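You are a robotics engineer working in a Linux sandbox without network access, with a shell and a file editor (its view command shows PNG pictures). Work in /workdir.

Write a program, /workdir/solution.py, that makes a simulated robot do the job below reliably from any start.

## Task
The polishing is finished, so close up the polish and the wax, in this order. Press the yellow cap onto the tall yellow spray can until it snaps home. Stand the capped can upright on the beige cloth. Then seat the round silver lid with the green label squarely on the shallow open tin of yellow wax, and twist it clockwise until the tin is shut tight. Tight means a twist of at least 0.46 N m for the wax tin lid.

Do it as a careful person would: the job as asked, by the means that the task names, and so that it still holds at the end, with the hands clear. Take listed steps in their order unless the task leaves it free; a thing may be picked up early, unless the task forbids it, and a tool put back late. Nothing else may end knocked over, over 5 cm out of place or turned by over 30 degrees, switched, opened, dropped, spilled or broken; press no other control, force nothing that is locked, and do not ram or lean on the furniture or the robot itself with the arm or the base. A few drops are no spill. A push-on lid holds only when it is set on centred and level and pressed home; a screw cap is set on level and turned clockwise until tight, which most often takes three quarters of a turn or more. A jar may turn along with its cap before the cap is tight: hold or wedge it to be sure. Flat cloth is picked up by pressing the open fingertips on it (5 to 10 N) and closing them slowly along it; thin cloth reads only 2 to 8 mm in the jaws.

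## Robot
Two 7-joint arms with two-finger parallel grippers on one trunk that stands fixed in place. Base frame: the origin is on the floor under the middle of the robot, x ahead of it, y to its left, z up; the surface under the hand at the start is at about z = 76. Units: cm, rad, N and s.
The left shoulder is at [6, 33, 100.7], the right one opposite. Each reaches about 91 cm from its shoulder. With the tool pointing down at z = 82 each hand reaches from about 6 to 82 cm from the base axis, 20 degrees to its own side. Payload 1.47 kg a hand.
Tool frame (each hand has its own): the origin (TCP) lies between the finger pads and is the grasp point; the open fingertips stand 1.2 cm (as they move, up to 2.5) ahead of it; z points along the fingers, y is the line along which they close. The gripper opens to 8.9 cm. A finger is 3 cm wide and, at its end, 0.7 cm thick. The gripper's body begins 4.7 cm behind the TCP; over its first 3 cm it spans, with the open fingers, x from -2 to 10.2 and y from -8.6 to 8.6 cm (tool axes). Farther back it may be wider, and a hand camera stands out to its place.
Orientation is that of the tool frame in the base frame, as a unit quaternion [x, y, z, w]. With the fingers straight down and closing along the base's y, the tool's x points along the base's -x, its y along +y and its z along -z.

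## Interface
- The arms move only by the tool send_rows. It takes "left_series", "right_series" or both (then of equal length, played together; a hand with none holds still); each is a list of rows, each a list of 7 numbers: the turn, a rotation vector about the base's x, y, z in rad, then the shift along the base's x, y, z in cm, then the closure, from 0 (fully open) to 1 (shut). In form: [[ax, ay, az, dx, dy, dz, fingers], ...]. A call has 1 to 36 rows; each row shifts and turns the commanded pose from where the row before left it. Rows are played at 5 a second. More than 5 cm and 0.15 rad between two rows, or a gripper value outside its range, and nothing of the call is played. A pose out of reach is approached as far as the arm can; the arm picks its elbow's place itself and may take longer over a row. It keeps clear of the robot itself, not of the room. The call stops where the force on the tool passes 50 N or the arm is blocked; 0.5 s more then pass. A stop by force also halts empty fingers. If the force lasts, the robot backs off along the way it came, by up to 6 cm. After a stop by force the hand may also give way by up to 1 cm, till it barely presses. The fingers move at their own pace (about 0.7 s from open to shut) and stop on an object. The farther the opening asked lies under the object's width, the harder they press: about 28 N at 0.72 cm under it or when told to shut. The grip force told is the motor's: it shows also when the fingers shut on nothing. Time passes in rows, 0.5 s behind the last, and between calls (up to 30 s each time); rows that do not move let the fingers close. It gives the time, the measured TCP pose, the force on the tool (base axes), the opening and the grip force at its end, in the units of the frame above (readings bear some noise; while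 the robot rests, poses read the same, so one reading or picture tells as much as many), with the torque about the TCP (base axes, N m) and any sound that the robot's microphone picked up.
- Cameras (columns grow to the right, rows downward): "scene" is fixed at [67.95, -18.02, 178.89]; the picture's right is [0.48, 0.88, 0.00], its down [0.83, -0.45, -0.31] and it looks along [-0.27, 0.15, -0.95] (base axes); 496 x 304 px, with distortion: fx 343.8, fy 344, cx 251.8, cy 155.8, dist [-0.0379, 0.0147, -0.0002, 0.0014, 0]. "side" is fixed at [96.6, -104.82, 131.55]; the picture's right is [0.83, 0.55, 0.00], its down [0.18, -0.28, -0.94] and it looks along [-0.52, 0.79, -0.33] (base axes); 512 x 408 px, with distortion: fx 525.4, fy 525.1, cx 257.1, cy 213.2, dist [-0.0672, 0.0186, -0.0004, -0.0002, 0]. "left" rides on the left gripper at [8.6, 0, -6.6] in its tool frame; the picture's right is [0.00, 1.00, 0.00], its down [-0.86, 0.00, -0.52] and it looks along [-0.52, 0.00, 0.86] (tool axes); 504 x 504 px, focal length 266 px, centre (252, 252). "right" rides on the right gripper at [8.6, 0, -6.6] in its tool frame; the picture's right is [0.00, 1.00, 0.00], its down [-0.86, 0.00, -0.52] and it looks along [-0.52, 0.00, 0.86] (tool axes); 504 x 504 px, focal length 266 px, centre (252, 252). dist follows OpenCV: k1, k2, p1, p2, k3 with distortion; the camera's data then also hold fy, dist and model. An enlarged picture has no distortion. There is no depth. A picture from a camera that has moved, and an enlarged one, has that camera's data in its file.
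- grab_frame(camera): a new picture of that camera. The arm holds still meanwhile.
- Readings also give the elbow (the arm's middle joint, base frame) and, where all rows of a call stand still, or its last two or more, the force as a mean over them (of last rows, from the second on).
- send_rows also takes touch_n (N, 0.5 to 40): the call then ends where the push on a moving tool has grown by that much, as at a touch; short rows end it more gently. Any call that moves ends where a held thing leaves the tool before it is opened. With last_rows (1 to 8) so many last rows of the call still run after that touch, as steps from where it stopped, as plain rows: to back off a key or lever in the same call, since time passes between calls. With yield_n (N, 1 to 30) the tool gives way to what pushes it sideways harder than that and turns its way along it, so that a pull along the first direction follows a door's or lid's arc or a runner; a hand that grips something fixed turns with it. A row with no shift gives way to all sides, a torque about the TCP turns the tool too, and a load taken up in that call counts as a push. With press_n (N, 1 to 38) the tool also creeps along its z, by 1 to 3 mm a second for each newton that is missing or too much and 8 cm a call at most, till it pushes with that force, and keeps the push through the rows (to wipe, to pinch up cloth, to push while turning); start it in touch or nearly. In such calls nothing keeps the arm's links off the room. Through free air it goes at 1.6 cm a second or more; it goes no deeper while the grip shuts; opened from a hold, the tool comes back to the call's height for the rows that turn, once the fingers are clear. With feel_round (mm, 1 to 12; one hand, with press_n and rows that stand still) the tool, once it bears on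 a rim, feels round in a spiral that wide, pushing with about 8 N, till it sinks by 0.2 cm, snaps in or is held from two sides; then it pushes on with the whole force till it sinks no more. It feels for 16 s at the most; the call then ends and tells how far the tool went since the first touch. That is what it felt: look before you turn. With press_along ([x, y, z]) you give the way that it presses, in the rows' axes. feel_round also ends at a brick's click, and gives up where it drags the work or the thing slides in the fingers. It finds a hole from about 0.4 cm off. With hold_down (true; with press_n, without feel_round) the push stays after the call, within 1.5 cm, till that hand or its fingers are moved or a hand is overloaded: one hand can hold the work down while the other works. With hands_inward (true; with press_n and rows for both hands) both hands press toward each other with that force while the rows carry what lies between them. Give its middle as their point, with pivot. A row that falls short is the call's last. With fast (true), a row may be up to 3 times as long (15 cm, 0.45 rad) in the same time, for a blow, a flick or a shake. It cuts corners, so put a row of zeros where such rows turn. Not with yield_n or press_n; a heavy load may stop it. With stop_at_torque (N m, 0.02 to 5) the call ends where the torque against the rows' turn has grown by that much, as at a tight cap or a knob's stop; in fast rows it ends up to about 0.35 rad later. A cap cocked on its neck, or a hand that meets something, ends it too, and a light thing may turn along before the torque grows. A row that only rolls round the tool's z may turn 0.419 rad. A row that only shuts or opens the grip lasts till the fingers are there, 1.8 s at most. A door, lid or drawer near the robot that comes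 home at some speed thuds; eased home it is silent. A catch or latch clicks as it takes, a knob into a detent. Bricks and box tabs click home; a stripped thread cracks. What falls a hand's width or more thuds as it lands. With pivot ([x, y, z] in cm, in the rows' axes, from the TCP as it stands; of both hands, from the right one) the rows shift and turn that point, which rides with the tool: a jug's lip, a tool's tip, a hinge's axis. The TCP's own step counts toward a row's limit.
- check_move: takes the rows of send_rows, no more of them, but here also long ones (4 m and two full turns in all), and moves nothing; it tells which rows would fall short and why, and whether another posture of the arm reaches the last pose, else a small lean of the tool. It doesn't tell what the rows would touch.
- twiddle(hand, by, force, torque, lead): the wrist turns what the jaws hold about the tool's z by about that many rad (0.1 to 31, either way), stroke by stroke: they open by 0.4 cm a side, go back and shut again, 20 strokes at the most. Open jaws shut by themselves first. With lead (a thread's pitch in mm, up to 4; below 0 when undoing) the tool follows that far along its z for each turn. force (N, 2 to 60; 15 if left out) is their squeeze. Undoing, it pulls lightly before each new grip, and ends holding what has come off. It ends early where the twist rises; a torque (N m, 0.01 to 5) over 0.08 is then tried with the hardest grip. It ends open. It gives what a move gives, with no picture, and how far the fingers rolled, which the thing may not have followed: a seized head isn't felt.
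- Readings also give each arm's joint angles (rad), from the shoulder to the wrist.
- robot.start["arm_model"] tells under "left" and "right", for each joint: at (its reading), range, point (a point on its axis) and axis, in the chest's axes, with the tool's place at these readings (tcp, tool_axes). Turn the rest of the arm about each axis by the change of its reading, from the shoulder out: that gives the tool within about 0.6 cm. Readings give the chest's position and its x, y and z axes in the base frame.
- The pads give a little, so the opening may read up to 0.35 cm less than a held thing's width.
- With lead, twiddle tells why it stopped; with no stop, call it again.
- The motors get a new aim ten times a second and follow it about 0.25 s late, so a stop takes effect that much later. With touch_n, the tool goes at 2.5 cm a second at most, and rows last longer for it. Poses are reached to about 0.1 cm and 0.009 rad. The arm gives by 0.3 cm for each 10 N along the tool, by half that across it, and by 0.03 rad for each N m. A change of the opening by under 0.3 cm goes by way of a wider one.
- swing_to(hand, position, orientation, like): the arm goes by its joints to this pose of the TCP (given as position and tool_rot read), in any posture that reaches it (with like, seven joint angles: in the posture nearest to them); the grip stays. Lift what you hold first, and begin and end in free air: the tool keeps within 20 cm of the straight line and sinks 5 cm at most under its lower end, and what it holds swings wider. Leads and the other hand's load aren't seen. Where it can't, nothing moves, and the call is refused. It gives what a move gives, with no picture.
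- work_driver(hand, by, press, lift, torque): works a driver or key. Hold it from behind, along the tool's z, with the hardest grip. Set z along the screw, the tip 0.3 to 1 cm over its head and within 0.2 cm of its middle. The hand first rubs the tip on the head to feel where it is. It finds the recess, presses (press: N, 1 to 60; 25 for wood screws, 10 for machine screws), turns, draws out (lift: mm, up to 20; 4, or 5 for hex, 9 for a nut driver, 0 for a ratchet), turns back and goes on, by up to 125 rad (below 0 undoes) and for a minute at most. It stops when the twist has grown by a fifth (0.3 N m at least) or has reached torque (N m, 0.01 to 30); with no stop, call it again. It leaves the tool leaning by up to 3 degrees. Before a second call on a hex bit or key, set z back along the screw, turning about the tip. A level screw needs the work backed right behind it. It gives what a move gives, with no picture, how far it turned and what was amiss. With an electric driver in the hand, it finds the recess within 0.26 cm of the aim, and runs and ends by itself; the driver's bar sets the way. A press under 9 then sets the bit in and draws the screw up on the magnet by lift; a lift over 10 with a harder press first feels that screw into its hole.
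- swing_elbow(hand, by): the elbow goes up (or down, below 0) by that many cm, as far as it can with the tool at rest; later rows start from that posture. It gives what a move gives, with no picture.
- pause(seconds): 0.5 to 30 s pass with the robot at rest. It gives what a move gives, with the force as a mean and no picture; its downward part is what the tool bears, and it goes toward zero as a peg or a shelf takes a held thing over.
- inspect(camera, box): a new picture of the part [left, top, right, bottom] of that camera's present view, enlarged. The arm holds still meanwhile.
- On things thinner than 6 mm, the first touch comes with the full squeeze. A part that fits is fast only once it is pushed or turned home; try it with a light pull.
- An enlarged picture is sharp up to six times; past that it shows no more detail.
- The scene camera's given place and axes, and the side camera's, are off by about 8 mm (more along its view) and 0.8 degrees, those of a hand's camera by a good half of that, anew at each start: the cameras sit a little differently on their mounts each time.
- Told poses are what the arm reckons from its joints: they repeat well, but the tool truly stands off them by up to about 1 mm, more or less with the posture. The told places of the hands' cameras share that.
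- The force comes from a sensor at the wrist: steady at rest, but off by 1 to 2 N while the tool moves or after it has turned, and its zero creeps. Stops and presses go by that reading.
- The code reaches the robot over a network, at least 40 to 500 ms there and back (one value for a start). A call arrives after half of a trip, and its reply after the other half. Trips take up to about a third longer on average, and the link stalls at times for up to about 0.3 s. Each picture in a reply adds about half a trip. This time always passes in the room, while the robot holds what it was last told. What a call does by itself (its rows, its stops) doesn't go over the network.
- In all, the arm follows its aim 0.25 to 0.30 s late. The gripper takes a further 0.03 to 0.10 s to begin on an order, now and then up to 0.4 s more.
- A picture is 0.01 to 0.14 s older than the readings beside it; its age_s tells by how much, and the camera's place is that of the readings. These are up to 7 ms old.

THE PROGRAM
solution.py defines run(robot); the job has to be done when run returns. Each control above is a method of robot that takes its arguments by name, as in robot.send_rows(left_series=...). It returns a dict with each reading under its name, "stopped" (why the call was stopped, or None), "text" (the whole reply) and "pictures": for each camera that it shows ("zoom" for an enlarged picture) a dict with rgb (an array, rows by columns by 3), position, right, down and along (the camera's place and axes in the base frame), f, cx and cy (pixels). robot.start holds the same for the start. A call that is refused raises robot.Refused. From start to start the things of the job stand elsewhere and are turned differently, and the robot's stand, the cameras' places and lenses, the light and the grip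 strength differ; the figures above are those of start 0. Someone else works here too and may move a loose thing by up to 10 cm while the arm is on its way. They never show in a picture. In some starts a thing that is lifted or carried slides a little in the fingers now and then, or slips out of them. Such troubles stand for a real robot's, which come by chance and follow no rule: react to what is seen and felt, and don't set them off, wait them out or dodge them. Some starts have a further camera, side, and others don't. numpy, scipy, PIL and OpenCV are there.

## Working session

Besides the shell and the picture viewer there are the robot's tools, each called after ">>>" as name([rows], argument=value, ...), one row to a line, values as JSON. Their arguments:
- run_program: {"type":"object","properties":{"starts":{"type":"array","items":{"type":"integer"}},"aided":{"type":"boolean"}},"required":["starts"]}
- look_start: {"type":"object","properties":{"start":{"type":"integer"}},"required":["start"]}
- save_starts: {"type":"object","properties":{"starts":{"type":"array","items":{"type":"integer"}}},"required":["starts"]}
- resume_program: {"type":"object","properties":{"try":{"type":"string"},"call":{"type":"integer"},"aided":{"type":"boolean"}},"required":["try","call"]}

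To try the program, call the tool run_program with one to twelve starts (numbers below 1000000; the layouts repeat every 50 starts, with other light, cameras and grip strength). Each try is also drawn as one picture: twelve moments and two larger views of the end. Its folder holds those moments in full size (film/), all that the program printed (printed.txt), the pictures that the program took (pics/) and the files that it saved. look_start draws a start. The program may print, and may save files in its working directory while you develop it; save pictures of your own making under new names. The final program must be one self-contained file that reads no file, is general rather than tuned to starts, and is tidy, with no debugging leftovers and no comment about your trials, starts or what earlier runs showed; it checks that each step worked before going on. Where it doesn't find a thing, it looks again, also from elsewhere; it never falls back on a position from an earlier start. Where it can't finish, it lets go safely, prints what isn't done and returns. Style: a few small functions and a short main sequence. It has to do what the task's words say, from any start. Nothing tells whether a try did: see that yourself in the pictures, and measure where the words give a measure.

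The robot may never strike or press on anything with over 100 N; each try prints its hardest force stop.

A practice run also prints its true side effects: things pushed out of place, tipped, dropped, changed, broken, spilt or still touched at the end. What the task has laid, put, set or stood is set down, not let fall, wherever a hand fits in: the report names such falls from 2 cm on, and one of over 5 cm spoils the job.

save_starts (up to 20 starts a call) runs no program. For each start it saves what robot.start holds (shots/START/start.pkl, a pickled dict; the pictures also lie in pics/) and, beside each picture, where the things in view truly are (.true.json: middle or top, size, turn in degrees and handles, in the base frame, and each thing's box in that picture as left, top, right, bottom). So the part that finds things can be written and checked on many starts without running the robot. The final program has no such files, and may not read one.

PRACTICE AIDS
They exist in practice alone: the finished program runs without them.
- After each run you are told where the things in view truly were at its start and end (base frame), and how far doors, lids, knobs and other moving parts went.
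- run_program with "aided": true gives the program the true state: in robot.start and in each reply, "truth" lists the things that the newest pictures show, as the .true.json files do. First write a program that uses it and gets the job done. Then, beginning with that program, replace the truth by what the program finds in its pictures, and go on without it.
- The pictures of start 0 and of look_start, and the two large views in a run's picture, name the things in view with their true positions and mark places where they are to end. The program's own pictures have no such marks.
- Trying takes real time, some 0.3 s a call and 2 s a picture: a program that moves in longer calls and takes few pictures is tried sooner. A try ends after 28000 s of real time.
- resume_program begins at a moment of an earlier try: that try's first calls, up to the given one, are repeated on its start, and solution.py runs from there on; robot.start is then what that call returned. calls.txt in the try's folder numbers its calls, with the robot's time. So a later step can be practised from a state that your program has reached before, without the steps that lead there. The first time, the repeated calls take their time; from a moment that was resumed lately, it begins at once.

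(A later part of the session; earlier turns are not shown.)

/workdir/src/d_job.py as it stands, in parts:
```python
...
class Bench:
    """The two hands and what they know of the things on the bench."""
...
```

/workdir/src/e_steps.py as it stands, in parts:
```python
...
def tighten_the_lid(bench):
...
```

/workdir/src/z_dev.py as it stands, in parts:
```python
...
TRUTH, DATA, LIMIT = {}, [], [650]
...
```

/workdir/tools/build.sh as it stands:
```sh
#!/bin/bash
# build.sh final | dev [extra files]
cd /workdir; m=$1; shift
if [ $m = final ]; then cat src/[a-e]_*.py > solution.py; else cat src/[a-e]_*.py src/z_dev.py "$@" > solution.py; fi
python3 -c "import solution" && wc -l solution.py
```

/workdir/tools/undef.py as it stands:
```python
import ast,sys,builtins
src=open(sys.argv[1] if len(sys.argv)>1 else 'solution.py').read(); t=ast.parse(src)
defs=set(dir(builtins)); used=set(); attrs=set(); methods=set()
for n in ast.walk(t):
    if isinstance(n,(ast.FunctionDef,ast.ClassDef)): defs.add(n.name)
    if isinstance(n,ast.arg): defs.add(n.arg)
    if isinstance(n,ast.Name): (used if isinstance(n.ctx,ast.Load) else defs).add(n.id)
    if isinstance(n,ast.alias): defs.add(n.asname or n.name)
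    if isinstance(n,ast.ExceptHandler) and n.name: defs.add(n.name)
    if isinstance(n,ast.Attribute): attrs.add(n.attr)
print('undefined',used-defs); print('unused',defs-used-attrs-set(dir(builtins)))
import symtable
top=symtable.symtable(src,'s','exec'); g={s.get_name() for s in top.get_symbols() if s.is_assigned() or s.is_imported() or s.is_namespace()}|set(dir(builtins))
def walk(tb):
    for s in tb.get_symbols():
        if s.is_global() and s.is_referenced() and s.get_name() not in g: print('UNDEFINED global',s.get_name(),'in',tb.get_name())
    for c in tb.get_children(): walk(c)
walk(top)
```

View /workdir/runs/052_start130/film.png

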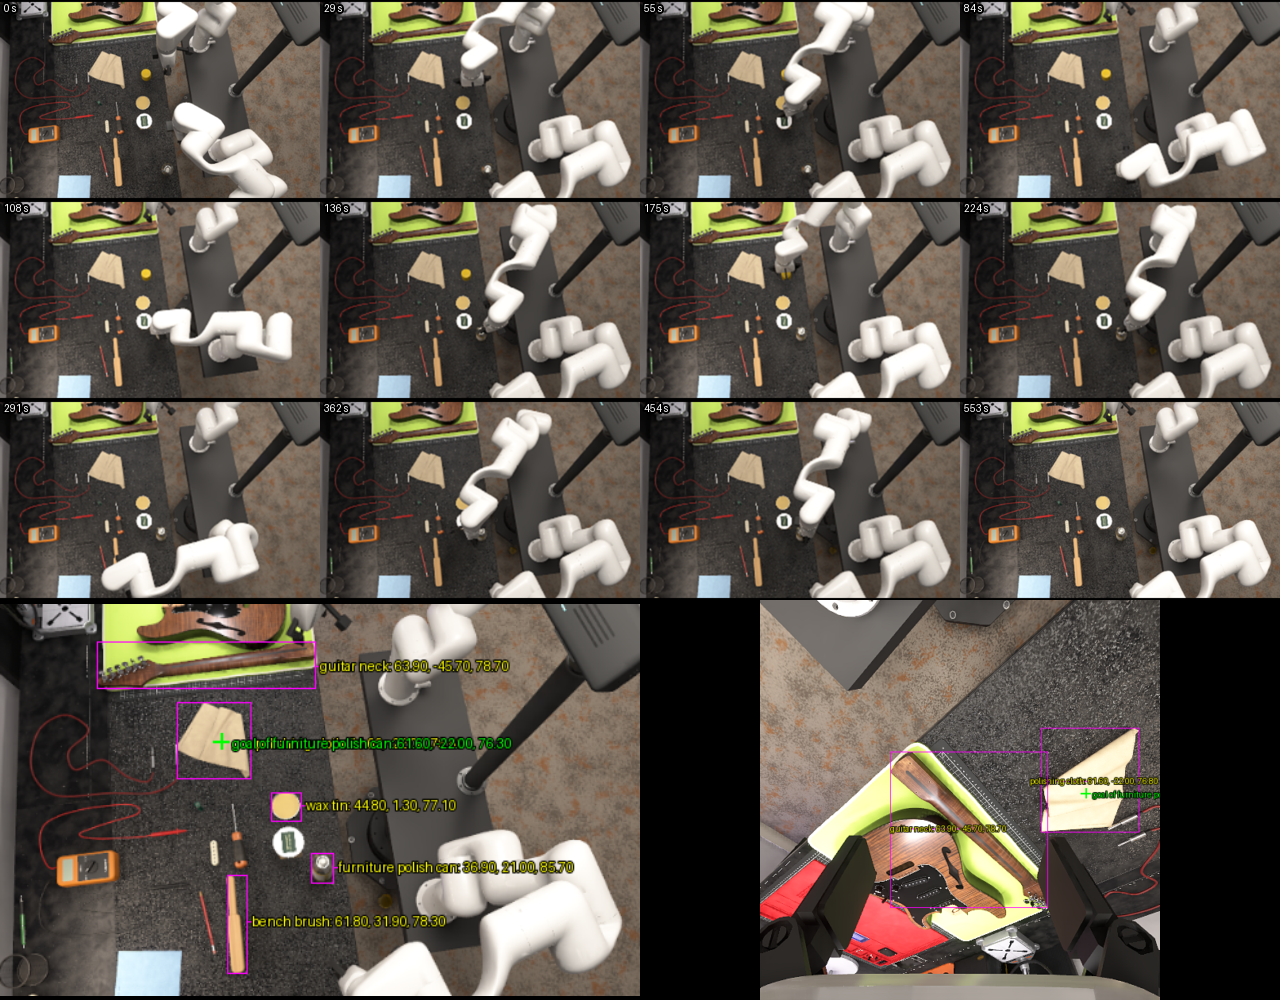

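```bash
cd /workdir && ls -d runs/0[1-5]*_start* | wc -l; for f in runs/0[1-5]*_start*/printed.txt; do if grep -q "yellow cap slipped\|tin lid slipped" $f; then echo "$(echo $f | cut -c6-18) $(grep -c 'yellow cap slipped' $f) $(grep -c 'tin lid slipped' $f) $(grep -E '^(Not|Done)' $f) $(grep -q 'def experiment\|TROUBLE\|forced' $(dirname $f)/solution.py && echo FORCED)"; grep -B1 "yellow cap slipped\|tin lid slipped" $f | grep "^   " | cut -c1-60; fi; done
```

```text
209
011_start0/pr 2 0 Not done: let go, cap the can, stand can on cloth, seat the lid, tighten the lid, let go 
   r 233.7 [ 41.09 -25.2  100.22  -0.8   -0.     0.  ] f [-0
   r 344.7 [ 39.64 -11.53 100.17  -0.8   -0.    -0.  ] f [-0
015_start3/pr 1 0  
   r 180.6 [42.66  2.31 93.92 -1.58  0.01  0.01] f [ 0.  -0.
023_start54/p 1 0 Done. 
   r 156.2 [43.05  1.38 98.54 -1.57  0.    0.01] f [0.3 0.5 
035_start80/p 1 0 Done. 
   r 168.2 [ 36.26   9.91 102.51  -1.57  -0.    -0.  ] f [ 0
038_start103/ 1 0 Done. 
   r 211.7 [44.46  2.37 96.52 -1.57  0.    0.01] f [-0.1 -0.
041_start110/ 1 0 Done. 
   r 213.8 [51.44 -4.97 94.59 -1.57 -0.    0.  ] f [-0.2  0.
041_start118/ 2 0 Done. 
   r 223.1 [ 42.89   4.32 102.31  -1.57  -0.01  -0.  ] f [ 0
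   r 357.6 [ 56.08 -10.1  106.39   2.53  -0.34  -0.  ] f [ 0
044_start42/p 1 0 Not done: stand can on cloth, tighten the lid 
047_start105/ 1 0 Done. 
   r 203.9 [37.33 -0.17 92.66 -1.57  0.    0.  ] f [ 0.2  0.
047_start110/ 1 0 Done. 
   r 179.4 [49.73 -7.27 90.91 -1.57 -0.    0.  ] f [-0.5 -0.
048_start41/p 1 0 Done. [] FORCED
   r 182.4 [ 33.01  23.18 100.11  -1.57  -0.     0.01] f [-0
050_start41/p 1 0 Done. [] FORCED
   r 184.0 [ 33.05  23.17 100.09  -1.56  -0.    -0.  ] f [0.
052_start130/ 1 0 Not done: cap the can, stand can on cloth, tighten the lid 
   r 193.3 [ 36.97  15.55 102.34  -1.57   0.01   0.  ] f [-0
```

>>> run_program(starts=[130], aided=true)

```text
start 130: the program ran to its end; ended at 612 s after 297 calls; force stops 0; side effects: none; picture: runs/053_start130/film.png
truly, at the start (base frame, cm): furniture polish can middle [36.3, 39.3, 85.7], turned 15.0 degrees; polishing cloth middle [61.6, -22.0, 76.8], its own corners [[55.6, -9.0, 76.1], [63.4, -24.1, 76.1], [65.9, -34.9, 76.1], [75.4, -20.9, 76.1]], 70% lying open; wax tin middle [44.8, 1.3, 77.1], turned 89.0 degrees; wax tin lid middle [45.0, 13.0, 83.5], turned -90.0 degrees; lid middle [41.0, -15.0, 78.6], turned -90.0 degrees; maple test block middle [45.0, 13.0, 79.5], turned -90.0 degrees
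truly, at the end (base frame, cm): furniture polish can middle [62.9, -22.3, 85.9], turned 15.0 degrees; polishing cloth middle [61.7, -22.0, 76.6], its own corners [[55.6, -8.9, 76.1], [63.2, -24.1, 76.0], [65.9, -34.9, 76.1], [75.4, -20.9, 76.2]], 70% lying open; wax tin middle [45.0, 1.1, 77.1], turned 80.0 degrees; lid middle [62.8, -22.1, 95.1], turned -90.0 degrees; guitar neck middle [63.9, -45.7, 78.7], turned -90.0 degrees
truly, parts that move: first tuning key turns from 0 (shut) to 360 (open) degrees: 0 at the start, 0 to 0 on the way, 0 at the end; second tuning key turns from 0 (shut) to 360 (open) degrees: 0 at the start, 0 to 0 on the way, 0 at the end; third tuning key turns from 0 (shut) to 360 (open) degrees: 0 at the start, 0 to 0 on the way, 0 at the end; fourth tuning key turns from 0 (shut) to 360 (open) degrees: -0 at the start, -0 to -0 on the way, -0 at the end; fifth tuning key turns from 0 (shut) to 360 (open) degrees: 0 at the start, 0 to 0 on the way, 0 at the end
```

```bash
cd /workdir; grep -E "^(Setback|Not|Done)|cloth|twist_once" runs/053_start130/printed.txt | cut -c1-140; bash tools/build.sh final; python3 tools/undef.py; awk 'length>120' solution.py | wc -l; cp solution.py exp/final_054.py; rm -rf exp/src_054; cp -r src exp/src_054; grep -n -i -E "truth|pickle|open\(|debug|start [0-9]" solution.py
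```

```text
# find_cloth p41 [1.0, 0.28] cloth [ 63.  -23.   76.3] tilt 0.0 ERR [ 1.4 -1.  -0.5] true tilt None
Setback: the capped can slid in the fingers
# find_cloth p50 [1.0, 0.27] cloth [ 63.  -23.   76.3] tilt 0.0 ERR [ 1.4 -1.  -0.5] true tilt None
# spot p53 True [0.87, 0.23] cloth [ 63.  -22.5  76.3] tilt 0.0 ERR [ 1.4 -0.5 -0.5] true tilt None
# twist_once 0.41
# twist_once 0.82
Done.
1172 solution.py
undefined set()
unused {'__init__', '_'}
UNDEFINED global self in top
0
```

>>> run_program(starts=[49,131,132,133,134,135,136,137,138,139,140,141])

```text
start 49: the program ran to its end; ended at 1994 s after 1081 calls; force stops 0; side effects: none; picture: runs/054_start49/film.png
truly, at the start (base frame, cm): furniture polish can middle [42.7, 37.0, 85.7], turned -163.0 degrees; polishing cloth middle [66.6, -27.0, 76.8], its own corners [[60.5, -14.0, 76.1], [68.4, -29.1, 76.1], [70.8, -39.9, 76.1], [80.4, -25.9, 76.1]], 70% lying open; wax tin middle [55.5, -1.7, 77.1], turned 160.0 degrees; wax tin lid middle [50.0, 8.0, 83.5], turned -90.0 degrees; maple test block middle [50.0, 8.0, 79.5], turned -90.0 degrees; lid middle [46.0, -20.0, 78.6], turned -90.0 degrees; bench brush middle [66.8, 26.9, 78.3], turned -90.0 degrees
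truly, at the end (base frame, cm): furniture polish can middle [68.1, -27.2, 85.9], turned -173.0 degrees; polishing cloth middle [66.6, -27.0, 76.6], its own corners [[60.6, -13.9, 76.1], [68.1, -29.2, 76.0], [70.9, -39.9, 76.1], [80.4, -25.8, 76.2]], 70% lying open; wax tin middle [67.6, -3.6, 77.1], turned 87.0 degrees; lid middle [68.0, -26.9, 95.1], turned -101.0 degrees
truly, parts that move: first tuning key turns from 0 (shut) to 360 (open) degrees: 0 at the start, 0 to 0 on the way, 0 at the end; second tuning key turns from 0 (shut) to 360 (open) degrees: 0 at the start, 0 to 0 on the way, 0 at the end; third tuning key turns from 0 (shut) to 360 (open) degrees: 0 at the start, 0 to 0 on the way, 0 at the end; fourth tuning key turns from 0 (shut) to 360 (open) degrees: -0 at the start, -0 to -0 on the way, -0 at the end; fifth tuning key turns from 0 (shut) to 360 (open) degrees: 0 at the start, 0 to 0 on the way, 0 at the end; meter dial turns from 0 (shut) to 110 (open) degrees: 0 at the start, 0 to 0 on the way, 0 at the end
Setback: the capped can slid down to the bench
Setback: the lid does not get tight
Setback: the lid does not get tight
Setback: the lid does not get tight
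Setback: the lid does not get tight
Setback: the lid does not get tight
Setback: the right arm fell short
Setback: the right arm fell short
Setback: the right arm fell short
Setback: the right arm fell short
Setback: the right arm fell short
Setback: the right arm fell short
Setback: the right arm fell short
Not done: tighten the lid, stand can on cloth

start 131: the program ran to its end; ended at 501 s after 266 calls; force stops 0; side effects: none; picture: runs/054_start131/film.png
truly, at the start (base frame, cm): furniture polish can middle [44.4, 42.6, 85.7], turned 159.0 degrees; polishing cloth middle [66.6, -27.0, 76.8], its own corners [[60.5, -14.0, 76.1], [68.4, -29.1, 76.1], [70.8, -39.9, 76.1], [80.4, -25.9, 76.1]], 70% lying open; wax tin middle [42.7, -3.2, 77.1], turned -3.0 degrees; wax tin lid middle [50.0, 8.0, 83.5], turned -90.0 degrees; lid middle [46.0, -20.0, 78.6], turned -90.0 degrees; maple test block middle [50.0, 8.0, 79.5], turned -90.0 degrees; cross screwdriver middle [64.5, 2.0, 77.5], turned -86.0 degrees
truly, at the end (base frame, cm): furniture polish can middle [68.0, -27.8, 85.9], turned 158.0 degrees; polishing cloth middle [66.7, -27.0, 76.6], its own corners [[60.6, -13.9, 76.1], [68.2, -29.1, 76.0], [70.9, -39.9, 76.1], [80.4, -25.9, 76.2]], 70% lying open; wax tin middle [42.9, -3.1, 77.1], turned -9.0 degrees; lid middle [67.9, -27.6, 95.1], turned -98.0 degrees
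truly, parts that move: first tuning key turns from 0 (shut) to 360 (open) degrees: 0 at the start, 0 to 0 on the way, 0 at the end; second tuning key turns from 0 (shut) to 360 (open) degrees: 0 at the start, 0 to 0 on the way, 0 at the end; third tuning key turns from 0 (shut) to 360 (open) degrees: 0 at the start, 0 to 0 on the way, 0 at the end; fourth tuning key turns from 0 (shut) to 360 (open) degrees: -0 at the start, -0 to -0 on the way, -0 at the end; fifth tuning key turns from 0 (shut) to 360 (open) degrees: 0 at the start, 0 to 0 on the way, 0 at the end; sixth tuning key turns from 0 (shut) to 360 (open) degrees: -0 at the start, -0 to -0 on the way, -0 at the end
Done.

start 132: the program ran to its end; ended at 522 s after 263 calls; force stops 0; side effects: none; picture: runs/054_start132/film.png
truly, at the start (base frame, cm): furniture polish can middle [37.1, 34.3, 85.7], turned -74.0 degrees; polishing cloth middle [61.6, -32.0, 76.8], its own corners [[55.5, -19.0, 76.1], [63.4, -34.1, 76.1], [65.8, -44.9, 76.1], [75.4, -30.9, 76.1]], 70% lying open; wax tin middle [47.3, -8.4, 77.1], turned -139.0 degrees; wax tin lid middle [45.0, 3.0, 83.5], turned -90.0 degrees; lid middle [41.0, -25.0, 78.6], turned -90.0 degrees; maple test block middle [45.0, 3.0, 79.5], turned -90.0 degrees; cross screwdriver middle [59.5, -3.0, 77.5], turned -86.0 degrees
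truly, at the end (base frame, cm): furniture polish can middle [62.6, -32.2, 85.9], turned -73.0 degrees; polishing cloth middle [61.6, -32.0, 76.5], its own corners [[55.6, -18.9, 76.1], [63.2, -34.1, 76.0], [65.9, -44.9, 76.1], [75.4, -30.8, 76.3]], 70% lying open; wax tin middle [47.5, -8.5, 77.1], turned -150.0 degrees; lid middle [62.6, -32.0, 95.1], turned -90.0 degrees; wax tin lid middle [47.5, -8.5, 78.1], turned 157.0 degrees
truly, parts that move: first tuning key turns from 0 (shut) to 360 (open) degrees: 0 at the start, 0 to 0 on the way, 0 at the end; second tuning key turns from 0 (shut) to 360 (open) degrees: 0 at the start, 0 to 0 on the way, 0 at the end; third tuning key turns from 0 (shut) to 360 (open) degrees: 0 at the start, 0 to 0 on the way, 0 at the end; fourth tuning key turns from 0 (shut) to 360 (open) degrees: -0 at the start, -0 to -0 on the way, -0 at the end
Done.

start 133: the program ran to its end; ended at 549 s after 278 calls; force stops 0; side effects: none; picture: runs/054_start133/film.png
truly, at the start (base frame, cm): furniture polish can middle [32.1, 25.1, 85.7], turned -98.0 degrees; polishing cloth middle [56.6, -32.0, 76.8], its own corners [[50.6, -19.0, 76.1], [58.4, -34.1, 76.1], [60.9, -44.9, 76.1], [70.4, -30.9, 76.1]], 70% lying open; wax tin middle [29.7, -14.7, 77.1], turned 73.0 degrees; wax tin lid middle [40.0, 3.0, 83.5], turned -90.0 degrees; maple test block middle [40.0, 3.0, 79.5], turned -90.0 degrees; lid middle [36.0, -25.0, 78.6], turned -90.0 degrees; bench brush middle [56.8, 21.9, 78.3], turned -90.0 degrees; cross screwdriver middle [54.5, -3.0, 77.5], turned -86.0 degrees; guitar neck middle [58.9, -55.7, 78.7], turned -90.0 degrees; spare pickup middle [60.5, 2.0, 76.8], turned -90.0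 degrees; guitar end jack plug middle [70.0, -27.9, 76.7], turned 179.0 degrees; penlight battery middle [64.0, -11.5, 78.5], turned -90.0 degrees; pencil middle [64.5, 20.5, 76.4], turned -81.0 degrees
truly, at the end (base frame, cm): furniture polish can middle [57.5, -32.4, 85.9], turned -98.0 degrees; polishing cloth middle [56.6, -32.0, 76.5], its own corners [[50.6, -18.9, 76.1], [58.1, -34.1, 76.0], [60.9, -44.9, 76.1], [70.4, -30.8, 76.2]], 70% lying open; wax tin middle [29.8, -14.5, 77.1], turned 68.0 degrees; lid middle [57.5, -32.2, 95.1], turned -89.0 degrees; wax tin lid middle [29.8, -14.5, 78.1], turned 169.0 degrees
truly, parts that move: first tuning key turns from 0 (shut) to 360 (open) degrees: 0 at the start, 0 to 0 on the way, 0 at the end; second tuning key turns from 0 (shut) to 360 (open) degrees: 0 at the start, 0 to 0 on the way, 0 at the end; third tuning key turns from 0 (shut) to 360 (open) degrees: 0 at the start, 0 to 0 on the way, 0 at the end; fourth tuning key turns from 0 (shut) to 360 (open) degrees: -0 at the start, -0 to -0 on the way, -0 at the end
Setback: the capped can slid in the fingers
Done.

start 134: the program ran to its end; ended at 541 s after 263 calls; force stops 0; side effects: none; picture: runs/054_start134/film.png
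truly, at the start (base frame, cm): furniture polish can middle [55.6, 39.7, 85.7], turned -129.0 degrees; polishing cloth middle [66.6, -32.0, 76.8], its own corners [[60.5, -19.0, 76.1], [68.4, -34.1, 76.1], [70.8, -44.9, 76.1], [80.4, -30.9, 76.1]], 70% lying open; wax tin middle [44.7, -14.4, 77.1], turned -80.0 degrees; wax tin lid middle [50.0, 3.0, 83.5], turned -90.0 degrees; maple test block middle [50.0, 3.0, 79.5], turned -90.0 degrees; lid middle [46.0, -25.0, 78.6], turned -90.0 degrees
truly, at the end (base frame, cm): furniture polish can middle [68.0, -32.9, 85.9], turned -129.0 degrees; polishing cloth middle [66.6, -32.0, 76.5], its own corners [[60.7, -18.9, 76.1], [68.0, -34.2, 76.0], [70.9, -44.9, 76.1], [80.4, -30.8, 76.3]], 70% lying open; wax tin middle [44.9, -14.2, 77.1], turned -86.0 degrees; lid middle [68.0, -32.7, 95.1], turned -90.0 degrees; wax tin lid middle [44.9, -14.2, 78.1], turned 166.0 degrees
truly, parts that move: first tuning key turns from 0 (shut) to 360 (open) degrees: 0 at the start, 0 to 0 on the way, 0 at the end; second tuning key turns from 0 (shut) to 360 (open) degrees: 0 at the start, 0 to 0 on the way, 0 at the end; third tuning key turns from 0 (shut) to 360 (open) degrees: 0 at the start, 0 to 0 on the way, 0 at the end; fourth tuning key turns from 0 (shut) to 360 (open) degrees: -0 at the start, -0 to -0 on the way, -0 at the end; fifth tuning key turns from 0 (shut) to 360 (open) degrees: 0 at the start, 0 to 0 on the way, 0 at the end
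Done.

start 135: the program ran to its end; ended at 851 s after 433 calls; force stops 0; side effects: none; picture: runs/054_start135/film.png
truly, at the start (base frame, cm): furniture polish can middle [43.7, 31.7, 85.7], turned -52.0 degrees; polishing cloth middle [56.6, -32.0, 76.8], its own corners [[50.5, -19.0, 76.1], [58.4, -34.1, 76.1], [60.8, -44.9, 76.1], [70.4, -30.9, 76.1]], 70% lying open; wax tin middle [39.7, -6.0, 77.1], turned -2.0 degrees; lid middle [36.0, -25.0, 78.6], turned -90.0 degrees; wax tin lid middle [40.0, 3.0, 83.5], turned -90.0 degrees; maple test block middle [40.0, 3.0, 79.5], turned -90.0 degrees; cross screwdriver middle [54.5, -3.0, 77.5], turned -86.0 degrees; penlight battery middle [64.0, -11.5, 78.5], turned -90.0 degrees; bench brush middle [56.8, 21.9, 78.3], turned -90.0 degrees
truly, at the end (base frame, cm): furniture polish can middle [57.6, -32.7, 85.9], turned -41.0 degrees; polishing cloth middle [56.7, -32.0, 76.5], its own corners [[50.6, -18.9, 76.1], [58.2, -34.1, 76.0], [60.9, -45.0, 76.1], [70.4, -30.9, 76.1]], 70% lying open; wax tin middle [39.8, -5.7, 77.1], turned -8.0 degrees; lid middle [57.5, -32.5, 95.1], turned -80.0 degrees; wax tin lid middle [39.8, -5.7, 78.1], turned 139.0 degrees
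truly, parts that move: first tuning key turns from 0 (shut) to 360 (open) degrees: 0 at the start, 0 to 0 on the way, 0 at the end; third tuning key turns from 0 (shut) to 360 (open) degrees: 0 at the start, 0 to 0 on the way, 0 at the end; fourth tuning key turns from 0 (shut) to 360 (open) degrees: -0 at the start, -0 to -0 on the way, -0 at the end; fifth tuning key turns from 0 (shut) to 360 (open) degrees: 0 at the start, 0 to 0 on the way, 0 at the end; second tuning key turns from 0 (shut) to 360 (open) degrees: 0 at the start, 0 to 0 on the way, 0 at the end
Setback: the spray can slid in the fingers
Setback: the capped can slid down to the bench
Setback: the cap came off the can
Done.

start 136: the program ran to its end; ended at 496 s after 234 calls; force stops 0; side effects: none; picture: runs/054_start136/film.png
truly, at the start (base frame, cm): furniture polish can middle [39.4, 14.7, 85.7], turned -179.0 degrees; polishing cloth middle [66.6, -27.0, 76.8], its own corners [[60.5, -14.0, 76.1], [68.4, -29.1, 76.1], [70.8, -39.9, 76.1], [80.4, -25.9, 76.1]], 70% lying open; wax tin middle [46.1, -8.1, 77.1], turned -61.0 degrees; wax tin lid middle [50.0, 8.0, 83.5], turned -90.0 degrees; maple test block middle [50.0, 8.0, 79.5], turned -90.0 degrees; lid middle [46.0, -20.0, 78.6], turned -90.0 degrees
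truly, at the end (base frame, cm): furniture polish can middle [67.5, -27.6, 85.9], turned -175.0 degrees; polishing cloth middle [66.7, -27.0, 76.5], its own corners [[60.6, -13.9, 76.1], [68.2, -29.2, 76.0], [70.9, -39.9, 76.1], [80.4, -25.9, 76.2]], 70% lying open; wax tin middle [46.4, -8.0, 77.1], turned -71.0 degrees; lid middle [67.4, -27.5, 95.1], turned -87.0 degrees; wax tin lid middle [46.4, -8.0, 78.1], turned 153.0 degrees
truly, parts that move: first tuning key turns from 0 (shut) to 360 (open) degrees: 0 at the start, 0 to 0 on the way, 0 at the end; second tuning key turns from 0 (shut) to 360 (open) degrees: 0 at the start, 0 to 0 on the way, 0 at the end; third tuning key turns from 0 (shut) to 360 (open) degrees: 0 at the start, 0 to 0 on the way, 0 at the end; fourth tuning key turns from 0 (shut) to 360 (open) degrees: -0 at the start, -0 to -0 on the way, -0 at the end; fifth tuning key turns from 0 (shut) to 360 (open) degrees: 0 at the start, 0 to 0 on the way, 0 at the end; tools drawer slides from 0 (shut) to 400 (open) mm: 0 at the start, 0 to 0 on the way, 0 at the end
Done.

start 137: the program ran to its end; ended at 669 s after 293 calls; force stops 0; side effects: none; picture: runs/054_start137/film.png
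truly, at the start (base frame, cm): furniture polish can middle [40.3, 28.2, 85.7], turned -127.0 degrees; polishing cloth middle [56.6, -32.0, 76.8], its own corners [[50.5, -19.0, 76.1], [58.4, -34.1, 76.1], [60.8, -44.9, 76.1], [70.4, -30.9, 76.1]], 70% lying open; wax tin middle [36.2, -15.3, 77.1], turned -90.0 degrees; lid middle [36.0, -25.0, 78.6], turned -90.0 degrees; wax tin lid middle [40.0, 3.0, 83.5], turned -90.0 degrees; maple test block middle [40.0, 3.0, 79.5], turned -90.0 degrees; penlight battery middle [64.0, -11.5, 78.5], turned -90.0 degrees; cross screwdriver middle [54.5, -3.0, 77.5], turned -86.0 degrees; bench brush middle [56.8, 21.9, 78.3], turned -90.0 degrees; guitar end jack plug middle [70.0, -28.0, 76.7], turned 179.0 degrees
truly, at the end (base frame, cm): furniture polish can middle [57.5, -32.4, 85.9], turned -138.0 degrees; polishing cloth middle [56.6, -32.0, 76.6], its own corners [[50.6, -18.9, 76.1], [58.2, -34.2, 76.0], [60.9, -44.9, 76.1], [70.4, -30.8, 76.3]], 69% lying open; wax tin middle [36.3, -15.1, 77.1], turned -98.0 degrees; lid middle [57.4, -32.2, 95.1], turned -101.0 degrees; wax tin lid middle [36.3, -15.1, 78.1], turned 170.0 degrees
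truly, parts that move: third tuning key turns from 0 (shut) to 360 (open) degrees: 0 at the start, 0 to 0 on the way, 0 at the end; second tuning key turns from 0 (shut) to 360 (open) degrees: 0 at the start, 0 to 0 on the way, 0 at the end; fourth tuning key turns from 0 (shut) to 360 (open) degrees: -0 at the start, -0 to -0 on the way, -0 at the end; fifth tuning key turns from 0 (shut) to 360 (open) degrees: 0 at the start, 0 to 0 on the way, 0 at the end; first tuning key turns from 0 (shut) to 360 (open) degrees: 0 at the start, 0 to 0 on the way, 0 at the end
Setback: the capped can slid down to the bench
Done.

start 138: the program ran to its end; ended at 538 s after 262 calls; force stops 0; side effects: none; picture: runs/054_start138/film.png
truly, at the start (base frame, cm): furniture polish can middle [49.7, 24.3, 85.7], turned -126.0 degrees; polishing cloth middle [61.6, -22.0, 76.8], its own corners [[55.5, -9.0, 76.1], [63.4, -24.1, 76.1], [65.9, -34.9, 76.1], [75.4, -20.9, 76.1]], 70% lying open; wax tin middle [37.0, -5.8, 77.1], turned -4.0 degrees; lid middle [41.0, -15.0, 78.6], turned -90.0 degrees; wax tin lid middle [45.0, 13.0, 83.5], turned -90.0 degrees; maple test block middle [45.0, 13.0, 79.5], turned -90.0 degrees; cross screwdriver middle [59.5, 7.0, 77.5], turned -86.0 degrees
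truly, at the end (base frame, cm): furniture polish can middle [62.5, -22.3, 85.9], turned -125.0 degrees; polishing cloth middle [61.7, -22.0, 76.5], its own corners [[55.6, -8.9, 76.1], [63.2, -24.1, 76.0], [65.9, -34.9, 76.1], [75.4, -20.9, 76.2]], 70% lying open; wax tin middle [37.0, -5.5, 77.1], turned -12.0 degrees; lid middle [62.4, -22.2, 95.1], turned -90.0 degrees; wax tin lid middle [37.0, -5.5, 78.1], turned 160.0 degrees; guitar neck middle [63.9, -45.7, 78.7], turned -90.0 degrees; bench brush middle [61.8, 31.9, 78.3], turned -90.0 degrees
truly, parts that move: first tuning key turns from 0 (shut) to 360 (open) degrees: 0 at the start, 0 to 0 on the way, 0 at the end; second tuning key turns from 0 (shut) to 360 (open) degrees: 0 at the start, 0 to 0 on the way, 0 at the end; third tuning key turns from 0 (shut) to 360 (open) degrees: 0 at the start, 0 to 0 on the way, 0 at the end; fourth tuning key turns from 0 (shut) to 360 (open) degrees: -0 at the start, -0 to -0 on the way, -0 at the end
Done.

start 139: the program ran to its end; ended at 433 s after 228 calls; force stops 0; side effects: none; picture: runs/054_start139/film.png
truly, at the start (base frame, cm): furniture polish can middle [39.5, 2.2, 85.7], turned -130.0 degrees; polishing cloth middle [66.6, -27.0, 76.8], its own corners [[60.5, -14.0, 76.1], [68.4, -29.1, 76.1], [70.8, -39.9, 76.1], [80.4, -25.9, 76.1]], 70% lying open; wax tin middle [49.9, -5.5, 77.1], turned -9.0 degrees; lid middle [46.0, -20.0, 78.6], turned -90.0 degrees; wax tin lid middle [50.0, 8.0, 83.5], turned -90.0 degrees; maple test block middle [50.0, 8.0, 79.5], turned -90.0 degrees
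truly, at the end (base frame, cm): furniture polish can middle [68.1, -27.7, 85.9], turned -131.0 degrees; polishing cloth middle [66.6, -27.0, 76.6], its own corners [[60.6, -13.9, 76.1], [68.2, -29.1, 76.0], [70.9, -39.9, 76.1], [80.4, -25.9, 76.2]], 70% lying open; wax tin middle [50.2, -5.5, 77.1], turned -19.0 degrees; lid middle [68.0, -27.5, 95.1], turned -91.0 degrees
truly, parts that move: first tuning key turns from 0 (shut) to 360 (open) degrees: 0 at the start, 0 to 0 on the way, 0 at the end; second tuning key turns from 0 (shut) to 360 (open) degrees: 0 at the start, 0 to 0 on the way, 0 at the end; third tuning key turns from 0 (shut) to 360 (open) degrees: 0 at the start, 0 to 0 on the way, 0 at the end; fourth tuning key turns from 0 (shut) to 360 (open) degrees: -0 at the start, -0 to -0 on the way, -0 at the end; fifth tuning key turns from 0 (shut) to 360 (open) degrees: 0 at the start, 0 to 0 on the way, 0 at the end
Done.

start 140: the program ran to its end; ended at 500 s after 261 calls; force stops 0; side effects: none; picture: runs/054_start140/film.png
truly, at the start (base frame, cm): furniture polish can middle [43.6, 42.7, 85.7], turned 57.0 degrees; polishing cloth middle [61.6, -27.0, 76.8], its own corners [[55.5, -14.0, 76.1], [63.4, -29.1, 76.1], [65.8, -39.9, 76.1], [75.4, -25.9, 76.1]], 70% lying open; wax tin middle [37.0, -9.2, 77.1], turned 53.0 degrees; wax tin lid middle [45.0, 8.0, 83.5], turned -90.0 degrees; lid middle [41.0, -20.0, 78.6], turned -90.0 degrees; maple test block middle [45.0, 8.0, 79.5], turned -90.0 degrees; cross screwdriver middle [59.5, 2.0, 77.5], turned -86.0 degrees
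truly, at the end (base frame, cm): furniture polish can middle [63.1, -27.3, 85.9], turned 57.0 degrees; polishing cloth middle [61.6, -27.0, 76.6], its own corners [[55.6, -14.0, 76.1], [63.2, -29.1, 76.0], [65.9, -39.9, 76.1], [75.4, -25.9, 76.3]], 70% lying open; wax tin middle [37.4, -9.2, 77.1], turned 44.0 degrees; lid middle [63.0, -27.0, 95.1], turned -93.0 degrees; wax tin lid middle [37.4, -9.2, 78.1], turned 160.0 degrees
truly, parts that move: first tuning key turns from 0 (shut) to 360 (open) degrees: 0 at the start, 0 to 0 on the way, 0 at the end; second tuning key turns from 0 (shut) to 360 (open) degrees: 0 at the start, 0 to 0 on the way, 0 at the end; third tuning key turns from 0 (shut) to 360 (open) degrees: 0 at the start, 0 to 0 on the way, 0 at the end; fourth tuning key turns from 0 (shut) to 360 (open) degrees: -0 at the start, -0 to -0 on the way, -0 at the end; fifth tuning key turns from 0 (shut) to 360 (open) degrees: 0 at the start, 0 to 0 on the way, 0 at the end
Done.

start 141: the program ran to its end; ended at 512 s after 261 calls; force stops 0; side effects: none; picture: runs/054_start141/film.png
truly, at the start (base frame, cm): furniture polish can middle [36.3, 43.5, 85.7], turned 57.0 degrees; polishing cloth middle [56.6, -22.0, 76.8], its own corners [[50.5, -9.0, 76.1], [58.4, -24.1, 76.1], [60.9, -34.9, 76.1], [70.4, -20.9, 76.1]], 70% lying open; wax tin middle [29.4, -3.7, 77.1], turned -102.0 degrees; wax tin lid middle [40.0, 13.0, 83.5], turned -90.0 degrees; lid middle [36.0, -15.0, 78.6], turned -90.0 degrees; maple test block middle [40.0, 13.0, 79.5], turned -90.0 degrees; cross screwdriver middle [54.5, 7.0, 77.5], turned -86.0 degrees; penlight battery middle [64.0, -1.5, 78.5], turned -90.0 degrees; spare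 pickup middle [60.5, 12.0, 76.8], turned -90.0 degrees
truly, at the end (base frame, cm): furniture polish can middle [57.5, -22.3, 85.9], turned 57.0 degrees; polishing cloth middle [56.7, -22.0, 76.6], its own corners [[50.6, -8.9, 76.1], [58.1, -24.2, 76.0], [60.9, -35.0, 76.1], [70.4, -20.9, 76.1]], 70% lying open; wax tin middle [29.6, -3.6, 77.1], turned -111.0 degrees; lid middle [57.5, -22.1, 95.1], turned -90.0 degrees; guitar neck middle [58.9, -45.7, 78.7], turned -90.0 degrees; bench brush middle [56.8, 31.9, 78.3], turned -90.0 degrees; wax tin lid middle [29.6, -3.6, 78.1], turned 159.0 degrees
truly, parts that move: first tuning key turns from 0 (shut) to 360 (open) degrees: 0 at the start, 0 to 0 on the way, 0 at the end; second tuning key turns from 0 (shut) to 360 (open) degrees: 0 at the start, 0 to 0 on the way, 0 at the end; third tuning key turns from 0 (shut) to 360 (open) degrees: 0 at the start, 0 to 0 on the way, 0 at the end; fourth tuning key turns from 0 (shut) to 360 (open) degrees: -0 at the start, -0 to -0 on the way, -0 at the end; fifth tuning key turns from 0 (shut) to 360 (open) degrees: 0 at the start, 0 to 0 on the way, 0 at the end
Done.
```

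```bash
cd /workdir && cmp solution.py exp/final_054.py && echo same; cat runs/054_start49/printed.txt | head -20; wc -l runs/054_start49/calls.txt; grep -n "left_series.*right_series\|right_series.*left_series" runs/054_start49/calls.txt | head -3 | cut -c1-200; sed -n 225,300p runs/054_start49/calls.txt | cut -c1-170
```

```text
same
Setback: the capped can slid down to the bench
Setback: the lid does not get tight
Setback: the lid does not get tight
Setback: the lid does not get tight
Setback: the lid does not get tight
Setback: the lid does not get tight
Setback: the right arm fell short
Setback: the right arm fell short
Setback: the right arm fell short
Setback: the right arm fell short
Setback: the right arm fell short
Setback: the right arm fell short
Setback: the right arm fell short
Not done: tighten the lid, stand can on cloth
1081 runs/054_start49/calls.txt
225 446.0 s send_rows
226 452.3 s swing_to
227 452.5 s grab_frame
228 454.2 s swing_to
229 454.4 s inspect
230 457.2 s send_rows
231 457.4 s inspect
232 460.4 s send_rows
233 460.6 s inspect
234 463.4 s send_rows
235 463.5 s inspect
236 465.3 s send_rows
237 466.4 s send_rows
238 468.2 s swing_to
239 470.7 s send_rows
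240 472.2 s send_rows
241 478.6 s swing_to
242 481.1 s send_rows
243 483.4 s send_rows
244 483.6 s grab_frame
245 485.7 s send_rows
246 487.0 s send_rows
247 489.7 s send_rows
248 491.2 s send_rows
249 492.7 s send_rows
250 494.2 s send_rows
251 495.7 s send_rows
252 497.2 s send_rows
253 498.7 s send_rows
254 500.2 s send_rows
255 501.7 s send_rows
256 503.2 s send_rows
257 504.7 s send_rows
258 506.3 s send_rows
259 509.2 s send_rows
260 511.6 s send_rows
261 511.8 s grab_frame
262 514.0 s send_rows
263 515.3 s send_rows
264 518.0 s send_rows
265 519.5 s send_rows
266 521.1 s send_rows
267 522.6 s send_rows
268 524.1 s send_rows
269 525.6 s send_rows
270 527.1 s send_rows
271 529.1 s send_rows
272 532.0 s send_rows
273 534.4 s send_rows
274 534.6 s grab_frame
275 536.6 s send_rows
276 537.9 s send_rows
277 540.6 s send_rows
278 542.1 s send_rows
279 543.6 s send_rows
280 545.1 s send_rows
281 546.6 s send_rows
282 548.1 s send_rows
283 550.1 s send_rows
284 553.1 s send_rows
285 555.4 s send_rows
286 555.5 s grab_frame
287 557.6 s send_rows
288 558.9 s send_rows
289 561.6 s send_rows
290 563.1 s send_rows
291 564.6 s send_rows
292 566.1 s send_rows
293 567.6 s send_rows
294 569.1 s send_rows
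295 571.1 s send_rows
296 574.0 s send_rows
297 576.3 s send_rows
298 576.5 s grab_frame
299 578.5 s send_rows
300 579.9 s send_rows
```

View /workdir/runs/054_start49/film.png

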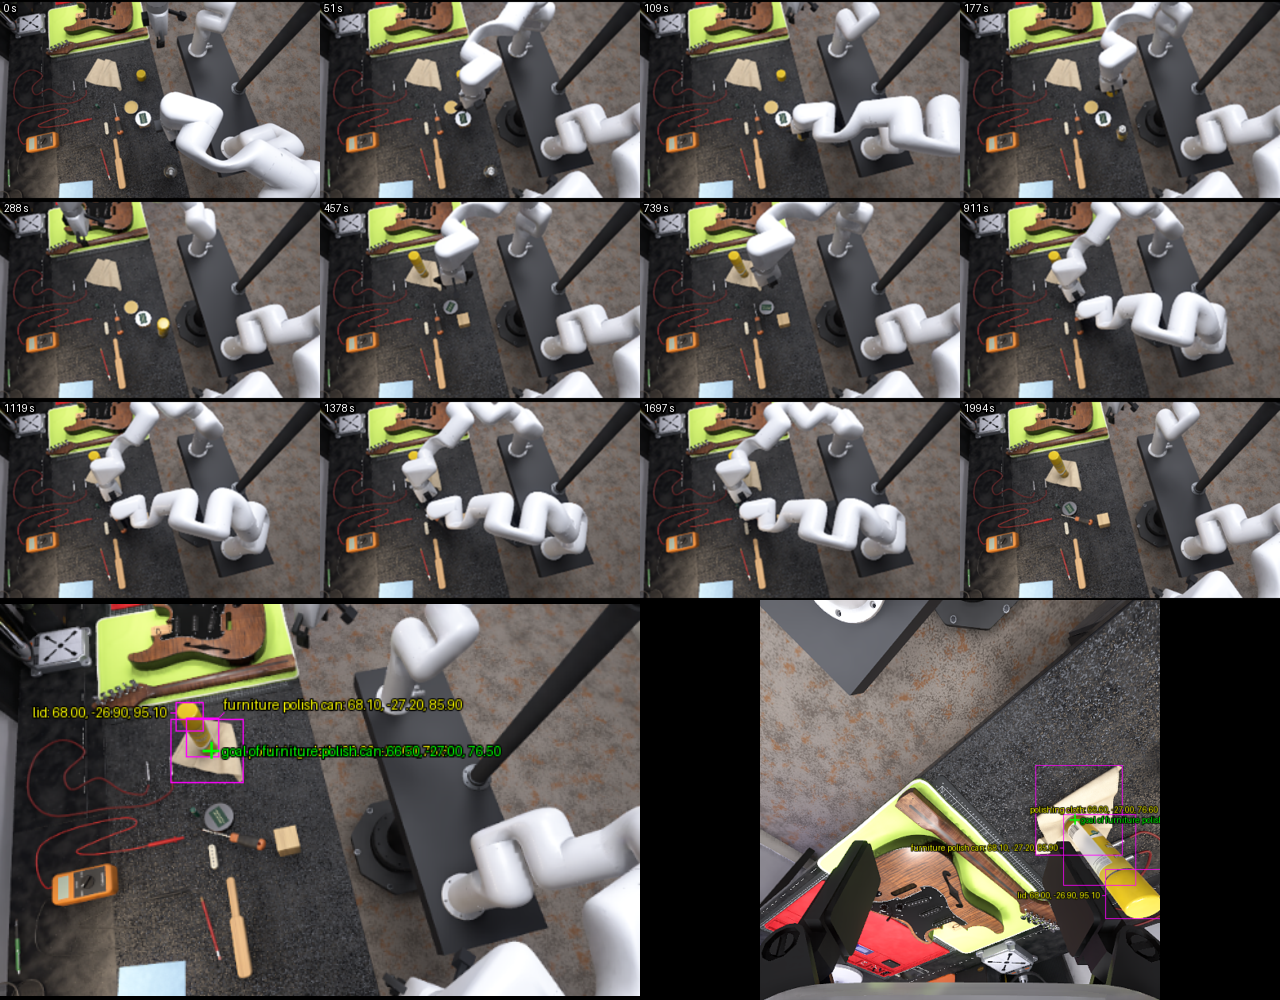

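```bash
cd /workdir && ls exp/*.py; cat tools/build.sh; cat exp/trouble4.py | head -40; grep -n "move_fingertips" -B2 runs/053_start130/printed.txt | sed 's/ q \[.*\]//' | cut -c1-150 | sed -n 55,125p
```

```text
exp/blocked.py
exp/final_044.py
exp/final_054.py
exp/grips.py
exp/guard.py
exp/lidpick.py
exp/lidpick2.py
exp/mishaps.py
exp/offsets.py
exp/pop.py
exp/res.py
exp/tight.py
exp/trouble2.py
exp/trouble3.py
exp/trouble4.py
exp/which.py
#!/bin/bash
# build.sh final | dev [extra files]
cd /workdir; m=$1; shift
if [ $m = final ]; then cat src/[a-e]_*.py > solution.py; else cat src/[a-e]_*.py src/z_dev.py "$@" > solution.py; fi
python3 -c "import solution" && wc -l solution.py
CASES = {39.5: ['cocked'], 45.3: ['cocked2'], 43.6: ['deaf'], 36.3: ['caphigh']}; LIMIT[0] = 300
def experiment(robot):
    can = [o for o in robot.start['truth'] if o['name'] == 'furniture polish can'][0]
    todo = list(CASES[min(CASES, key=lambda x: abs(x - can['centre'][0]))]); print('# CASES', todo)
    def take(name):
        if name in todo: todo.remove(name); print('Setback: FORCED', name); return True
    _series = Hand.series
    def series(h, poses):
        s = _series(h, poses); rows = s[h.name + '_series']; names = [f.name for f in traceback.extract_stack()]
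        held, k, c = h.held and h.held.name, None, 0.3
        if held == 'capped can' and 'carry' in names and len(poses) > 4:
            d = apart(np.array(poses), TRUTH['polishing cloth']['centre'])
            for name, r in (('edge', 9), ('edge2', 6), ('pop', 8)):
                if d.min() < r and take(name): k = int(np.argmax(d < r))
        if 'lower' in names:
            if held == 'capped can' and 'put_down' not in names and take('down'): k = 0
            if held == 'spray can' and take('opendown'): k = 0
            if held == 'yellow cap' and take('capdrop'): k = 10
            if held == 'yellow cap' and take('caphigh'): k = 0
        if k is not None:
            for row in rows[k:k + 5]: row[6] = c
        return s
    Hand.series = series
    want_pop = ['pop' in todo]
    _load = Hand.check_load
    def check_load(h):
        if want_pop[0] and 'pop' not in todo:
            want_pop[0] = False
            h.send([h.aim] * 5); h.to_height(h.aim[2] - 0.5, 0.1); a = h.aim.copy()
            for ang in (0.05, -0.08, 0.12, -0.16):
                try: h.move(a + [0, 0, 0, 0, 0, ang], turn=0.02); h.move(a, turn=0.02)
                except Setback:
                    with suppress(Setback): h.move(a, turn=0.02)
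                    raise
        _load(h)
    Hand.check_load = check_load
    _touch = Bench.touch_down
    def touch_down(b, h, place, z, n):
        if h.held is b.cap and take('cocked'):
            h.move(h.aim + [0.6, 0, 0, 0, 0, 0.22]); h.lower(93, 3); return
262-   l 551.8 [43.69  4.34 81.86 -1.22 -0.35  0.  ] f [0.  0.2 0.3] t [0.   0.02 0.01] w 0.0 20.9
263:# move_fingertips -0.00 tin 86.0 lid 179.0
264-   r 553.2 [45.92 -1.76 81.87  1.92 -0.34  0.  ] f [ 0.1 -0.1 -0.1] t [0.03 0.01 0.  ] w 0.0 20.9
265-   l 553.2 [43.68  4.35 81.85 -1.22 -0.35  0.  ] f [ 0.2  0.1 -0.1] t [-0.01  0.02  0.  ] w 0.0 20.6
266:# move_fingertips -0.01 tin 86.0 lid 179.0
267-   r 556.0 [45.97 -1.75 81.41  1.93 -0.34 -0.  ] f [-2.5 -1.7 10.2] t [-0.06  0.02 -0.01] w 0.0 20.0 press_n=10
268-   l 556.0 [43.77  4.32 81.44 -1.22 -0.35  0.  ] f [-1.8  1.6  9.4] t [0.13 0.09 0.03] w 0.0 20.1 press_n=10
269:# move_fingertips -0.04 tin 86.0 lid 179.0
270-   r 557.6 [46.05 -1.75 81.37  1.92 -0.34  0.  ] f [-4.7 -3.3 17.6] t [-0.15  0.1  -0.03] w 0.0 20.3 press_n=18
271-   l 557.6 [43.81  4.28 81.4  -1.23 -0.33  0.01] f [-5.4  3.5 18.3] t [0.16 0.15 0.06] w 0.0 20.0 press_n=18
272:# move_fingertips -0.02 tin 86.0 lid 179.0
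273-   r 559.2 [46.09 -1.74 81.36  1.92 -0.34 -0.  ] f [-5.2 -4.9 24.2] t [-0.27  0.08 -0.02] w 0.0 19.8 press_n=25
274-   l 559.2 [43.82  4.28 81.38 -1.23 -0.34  0.01] f [-6.8  4.7 25.8] t [0.29 0.26 0.04] w 0.0 20.3 press_n=25
275:# move_fingertips -0.04 tin 86.0 lid 179.0
276-   r 560.8 [46.13 -1.73 81.36  1.92 -0.34 -0.01] f [-5.2 -5.6 31.7] t [-0.32  0.08 -0.04] w 0.0 19.7 press_n=31
277-   l 560.8 [43.9   4.28 81.39 -1.23 -0.34  0.01] f [-8.7  6.  32.1] t [0.32 0.35 0.02] w 0.0 19.8 press_n=31
278:# move_fingertips -0.04 tin 86.0 lid 179.0
279-   r 562.5 [46.16 -1.72 81.34  1.92 -0.34 -0.01] f [-3.2 -6.7 35.5] t [-0.34  0.   -0.01] w 0.0 20.0 press_n=36
280-   l 562.5 [43.94  4.29 81.38 -1.22 -0.34  0.  ] f [-5.8  7.5 35.8] t [ 0.43  0.31 -0.01] w 0.0 20.0 press_n=36
281:# move_fingertips -0.10 tin 86.0 lid 179.0
282-   r 564.0 [46.18 -1.77 81.36  1.83 -0.35 -0.01] f [ 4.5 -2.  35.7] t [-0.24 -0.18 -0.01] w 0.0 20.2 press_n=36
283-   l 564.0 [43.97  4.25 81.37 -1.32 -0.34  0.  ] f [-8.4  5.3 36.4] t [0.45 0.29 0.  ] w 0.0 20.0 press_n=36
284:# move_fingertips 0.31 tin 86.0 lid 179.0
285-   r 565.6 [45.76 -1.91 81.37  1.72 -0.35 -0.02] f [12.5 -1.2 34.6] t [-0.16 -0.35  0.01] w 0.0 20.0 press_n=36
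286-   l 565.6 [44.29  4.3  81.38 -1.42 -0.33 -0.  ] f [-6.7  5.3 34.4] t [0.36 0.18 0.  ] w 0.0 20.1 press_n=36
287:# move_fingertips 0.57 tin 85.0 lid 172.0
288-   r 567.2 [45.31 -2.   81.35  1.62 -0.35 -0.01] f [16.1 -1.6 35.6] t [-0.23 -0.38  0.06] w 0.0 20.1 press_n=36
289-   l 567.2 [44.63  4.35 81.38 -1.52 -0.34 -0.  ] f [-8.8  3.4 37.1] t [ 0.32  0.27 -0.02] w 0.0 19.7 press_n=36
290:# move_fingertips 0.82 tin 84.0 lid 166.0
291-   r 570.2 [42.87 -2.13 81.82  1.62 -0.32  0.06] f [ 0.1 -0.4 -0.1] t [ 0.07  0.01 -0.01] w 0.0 21.1
292-   l 570.2 [44.24  4.59 82.67 -1.51 -0.34 -0.02] f [ 0.1 -0.3 -0.3] t [0.03 0.02 0.  ] w 0.0 21.6
293:# move_fingertips -0.00 tin 80.0 lid 162.0
294-   r 572.7 [46.76 -3.95 87.84  1.92 -0.34 -0.  ] f [-0.2 -0.2  0. ] t [ 0.03 -0.03 -0.02] w 0.0 20.6
295-   l 572.7 [42.95  6.45 87.9  -1.22 -0.34  0.  ] f [ 0.3  0.2 -0.1] t [-0.04  0.04 -0.02] w 0.0 21.6
296:# move_fingertips -0.07 tin 80.0 lid 162.0
--
298-   r 575.2 [ 47.12  -4.88 102.3    1.92  -0.34  -0.  ] f [-0.2 -0.1  0.1] t [ 0.02 -0.05 -0.02] w 0.0 20.6
299-   l 575.2 [ 42.61   7.39 102.3   -1.22  -0.34   0.  ] f [ 0.2 -0.2  0.1] t [ 0.03  0.03 -0.01] w 0.0 21.4
300:# move_fingertips -0.05 tin 80.0 lid 162.0
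```

```bash
cd /workdir && sed -n 291,292p runs/053_start130/printed.txt; cat > exp/t49.py <<'E'
LIMIT[0] = 75
def experiment(robot):
    b = Bench(robot)
    b.sounds.append('snap')
    b.capped_can.centre = np.array([68.1, -27.2, 86.8])
    b.tin.centre = np.array([55.5, -1.7, 77.1]); b.lid.centre = np.array([55.5, -1.7, 78.2])
    b.stand.height = 7; b.stand.centre = np.array([50, 8, 79.5])
    tighten_the_lid(b)
E
bash tools/build.sh dev exp/t49.py
```

```text
   r 570.2 [42.87 -2.13 81.82  1.62 -0.32  0.06] f [ 0.1 -0.4 -0.1] t [ 0.07  0.01 -0.01] w 0.0 21.1 q [ 0.87  0.23 -0.26  2.27  0.65  0.63  1.6 ]
   l 570.2 [44.24  4.59 82.67 -1.51 -0.34 -0.02] f [ 0.1 -0.3 -0.3] t [0.03 0.02 0.  ] w 0.0 21.6 q [0.18 0.17 0.39 2.36 0.48 0.49 1.77]
1247 solution.py
```

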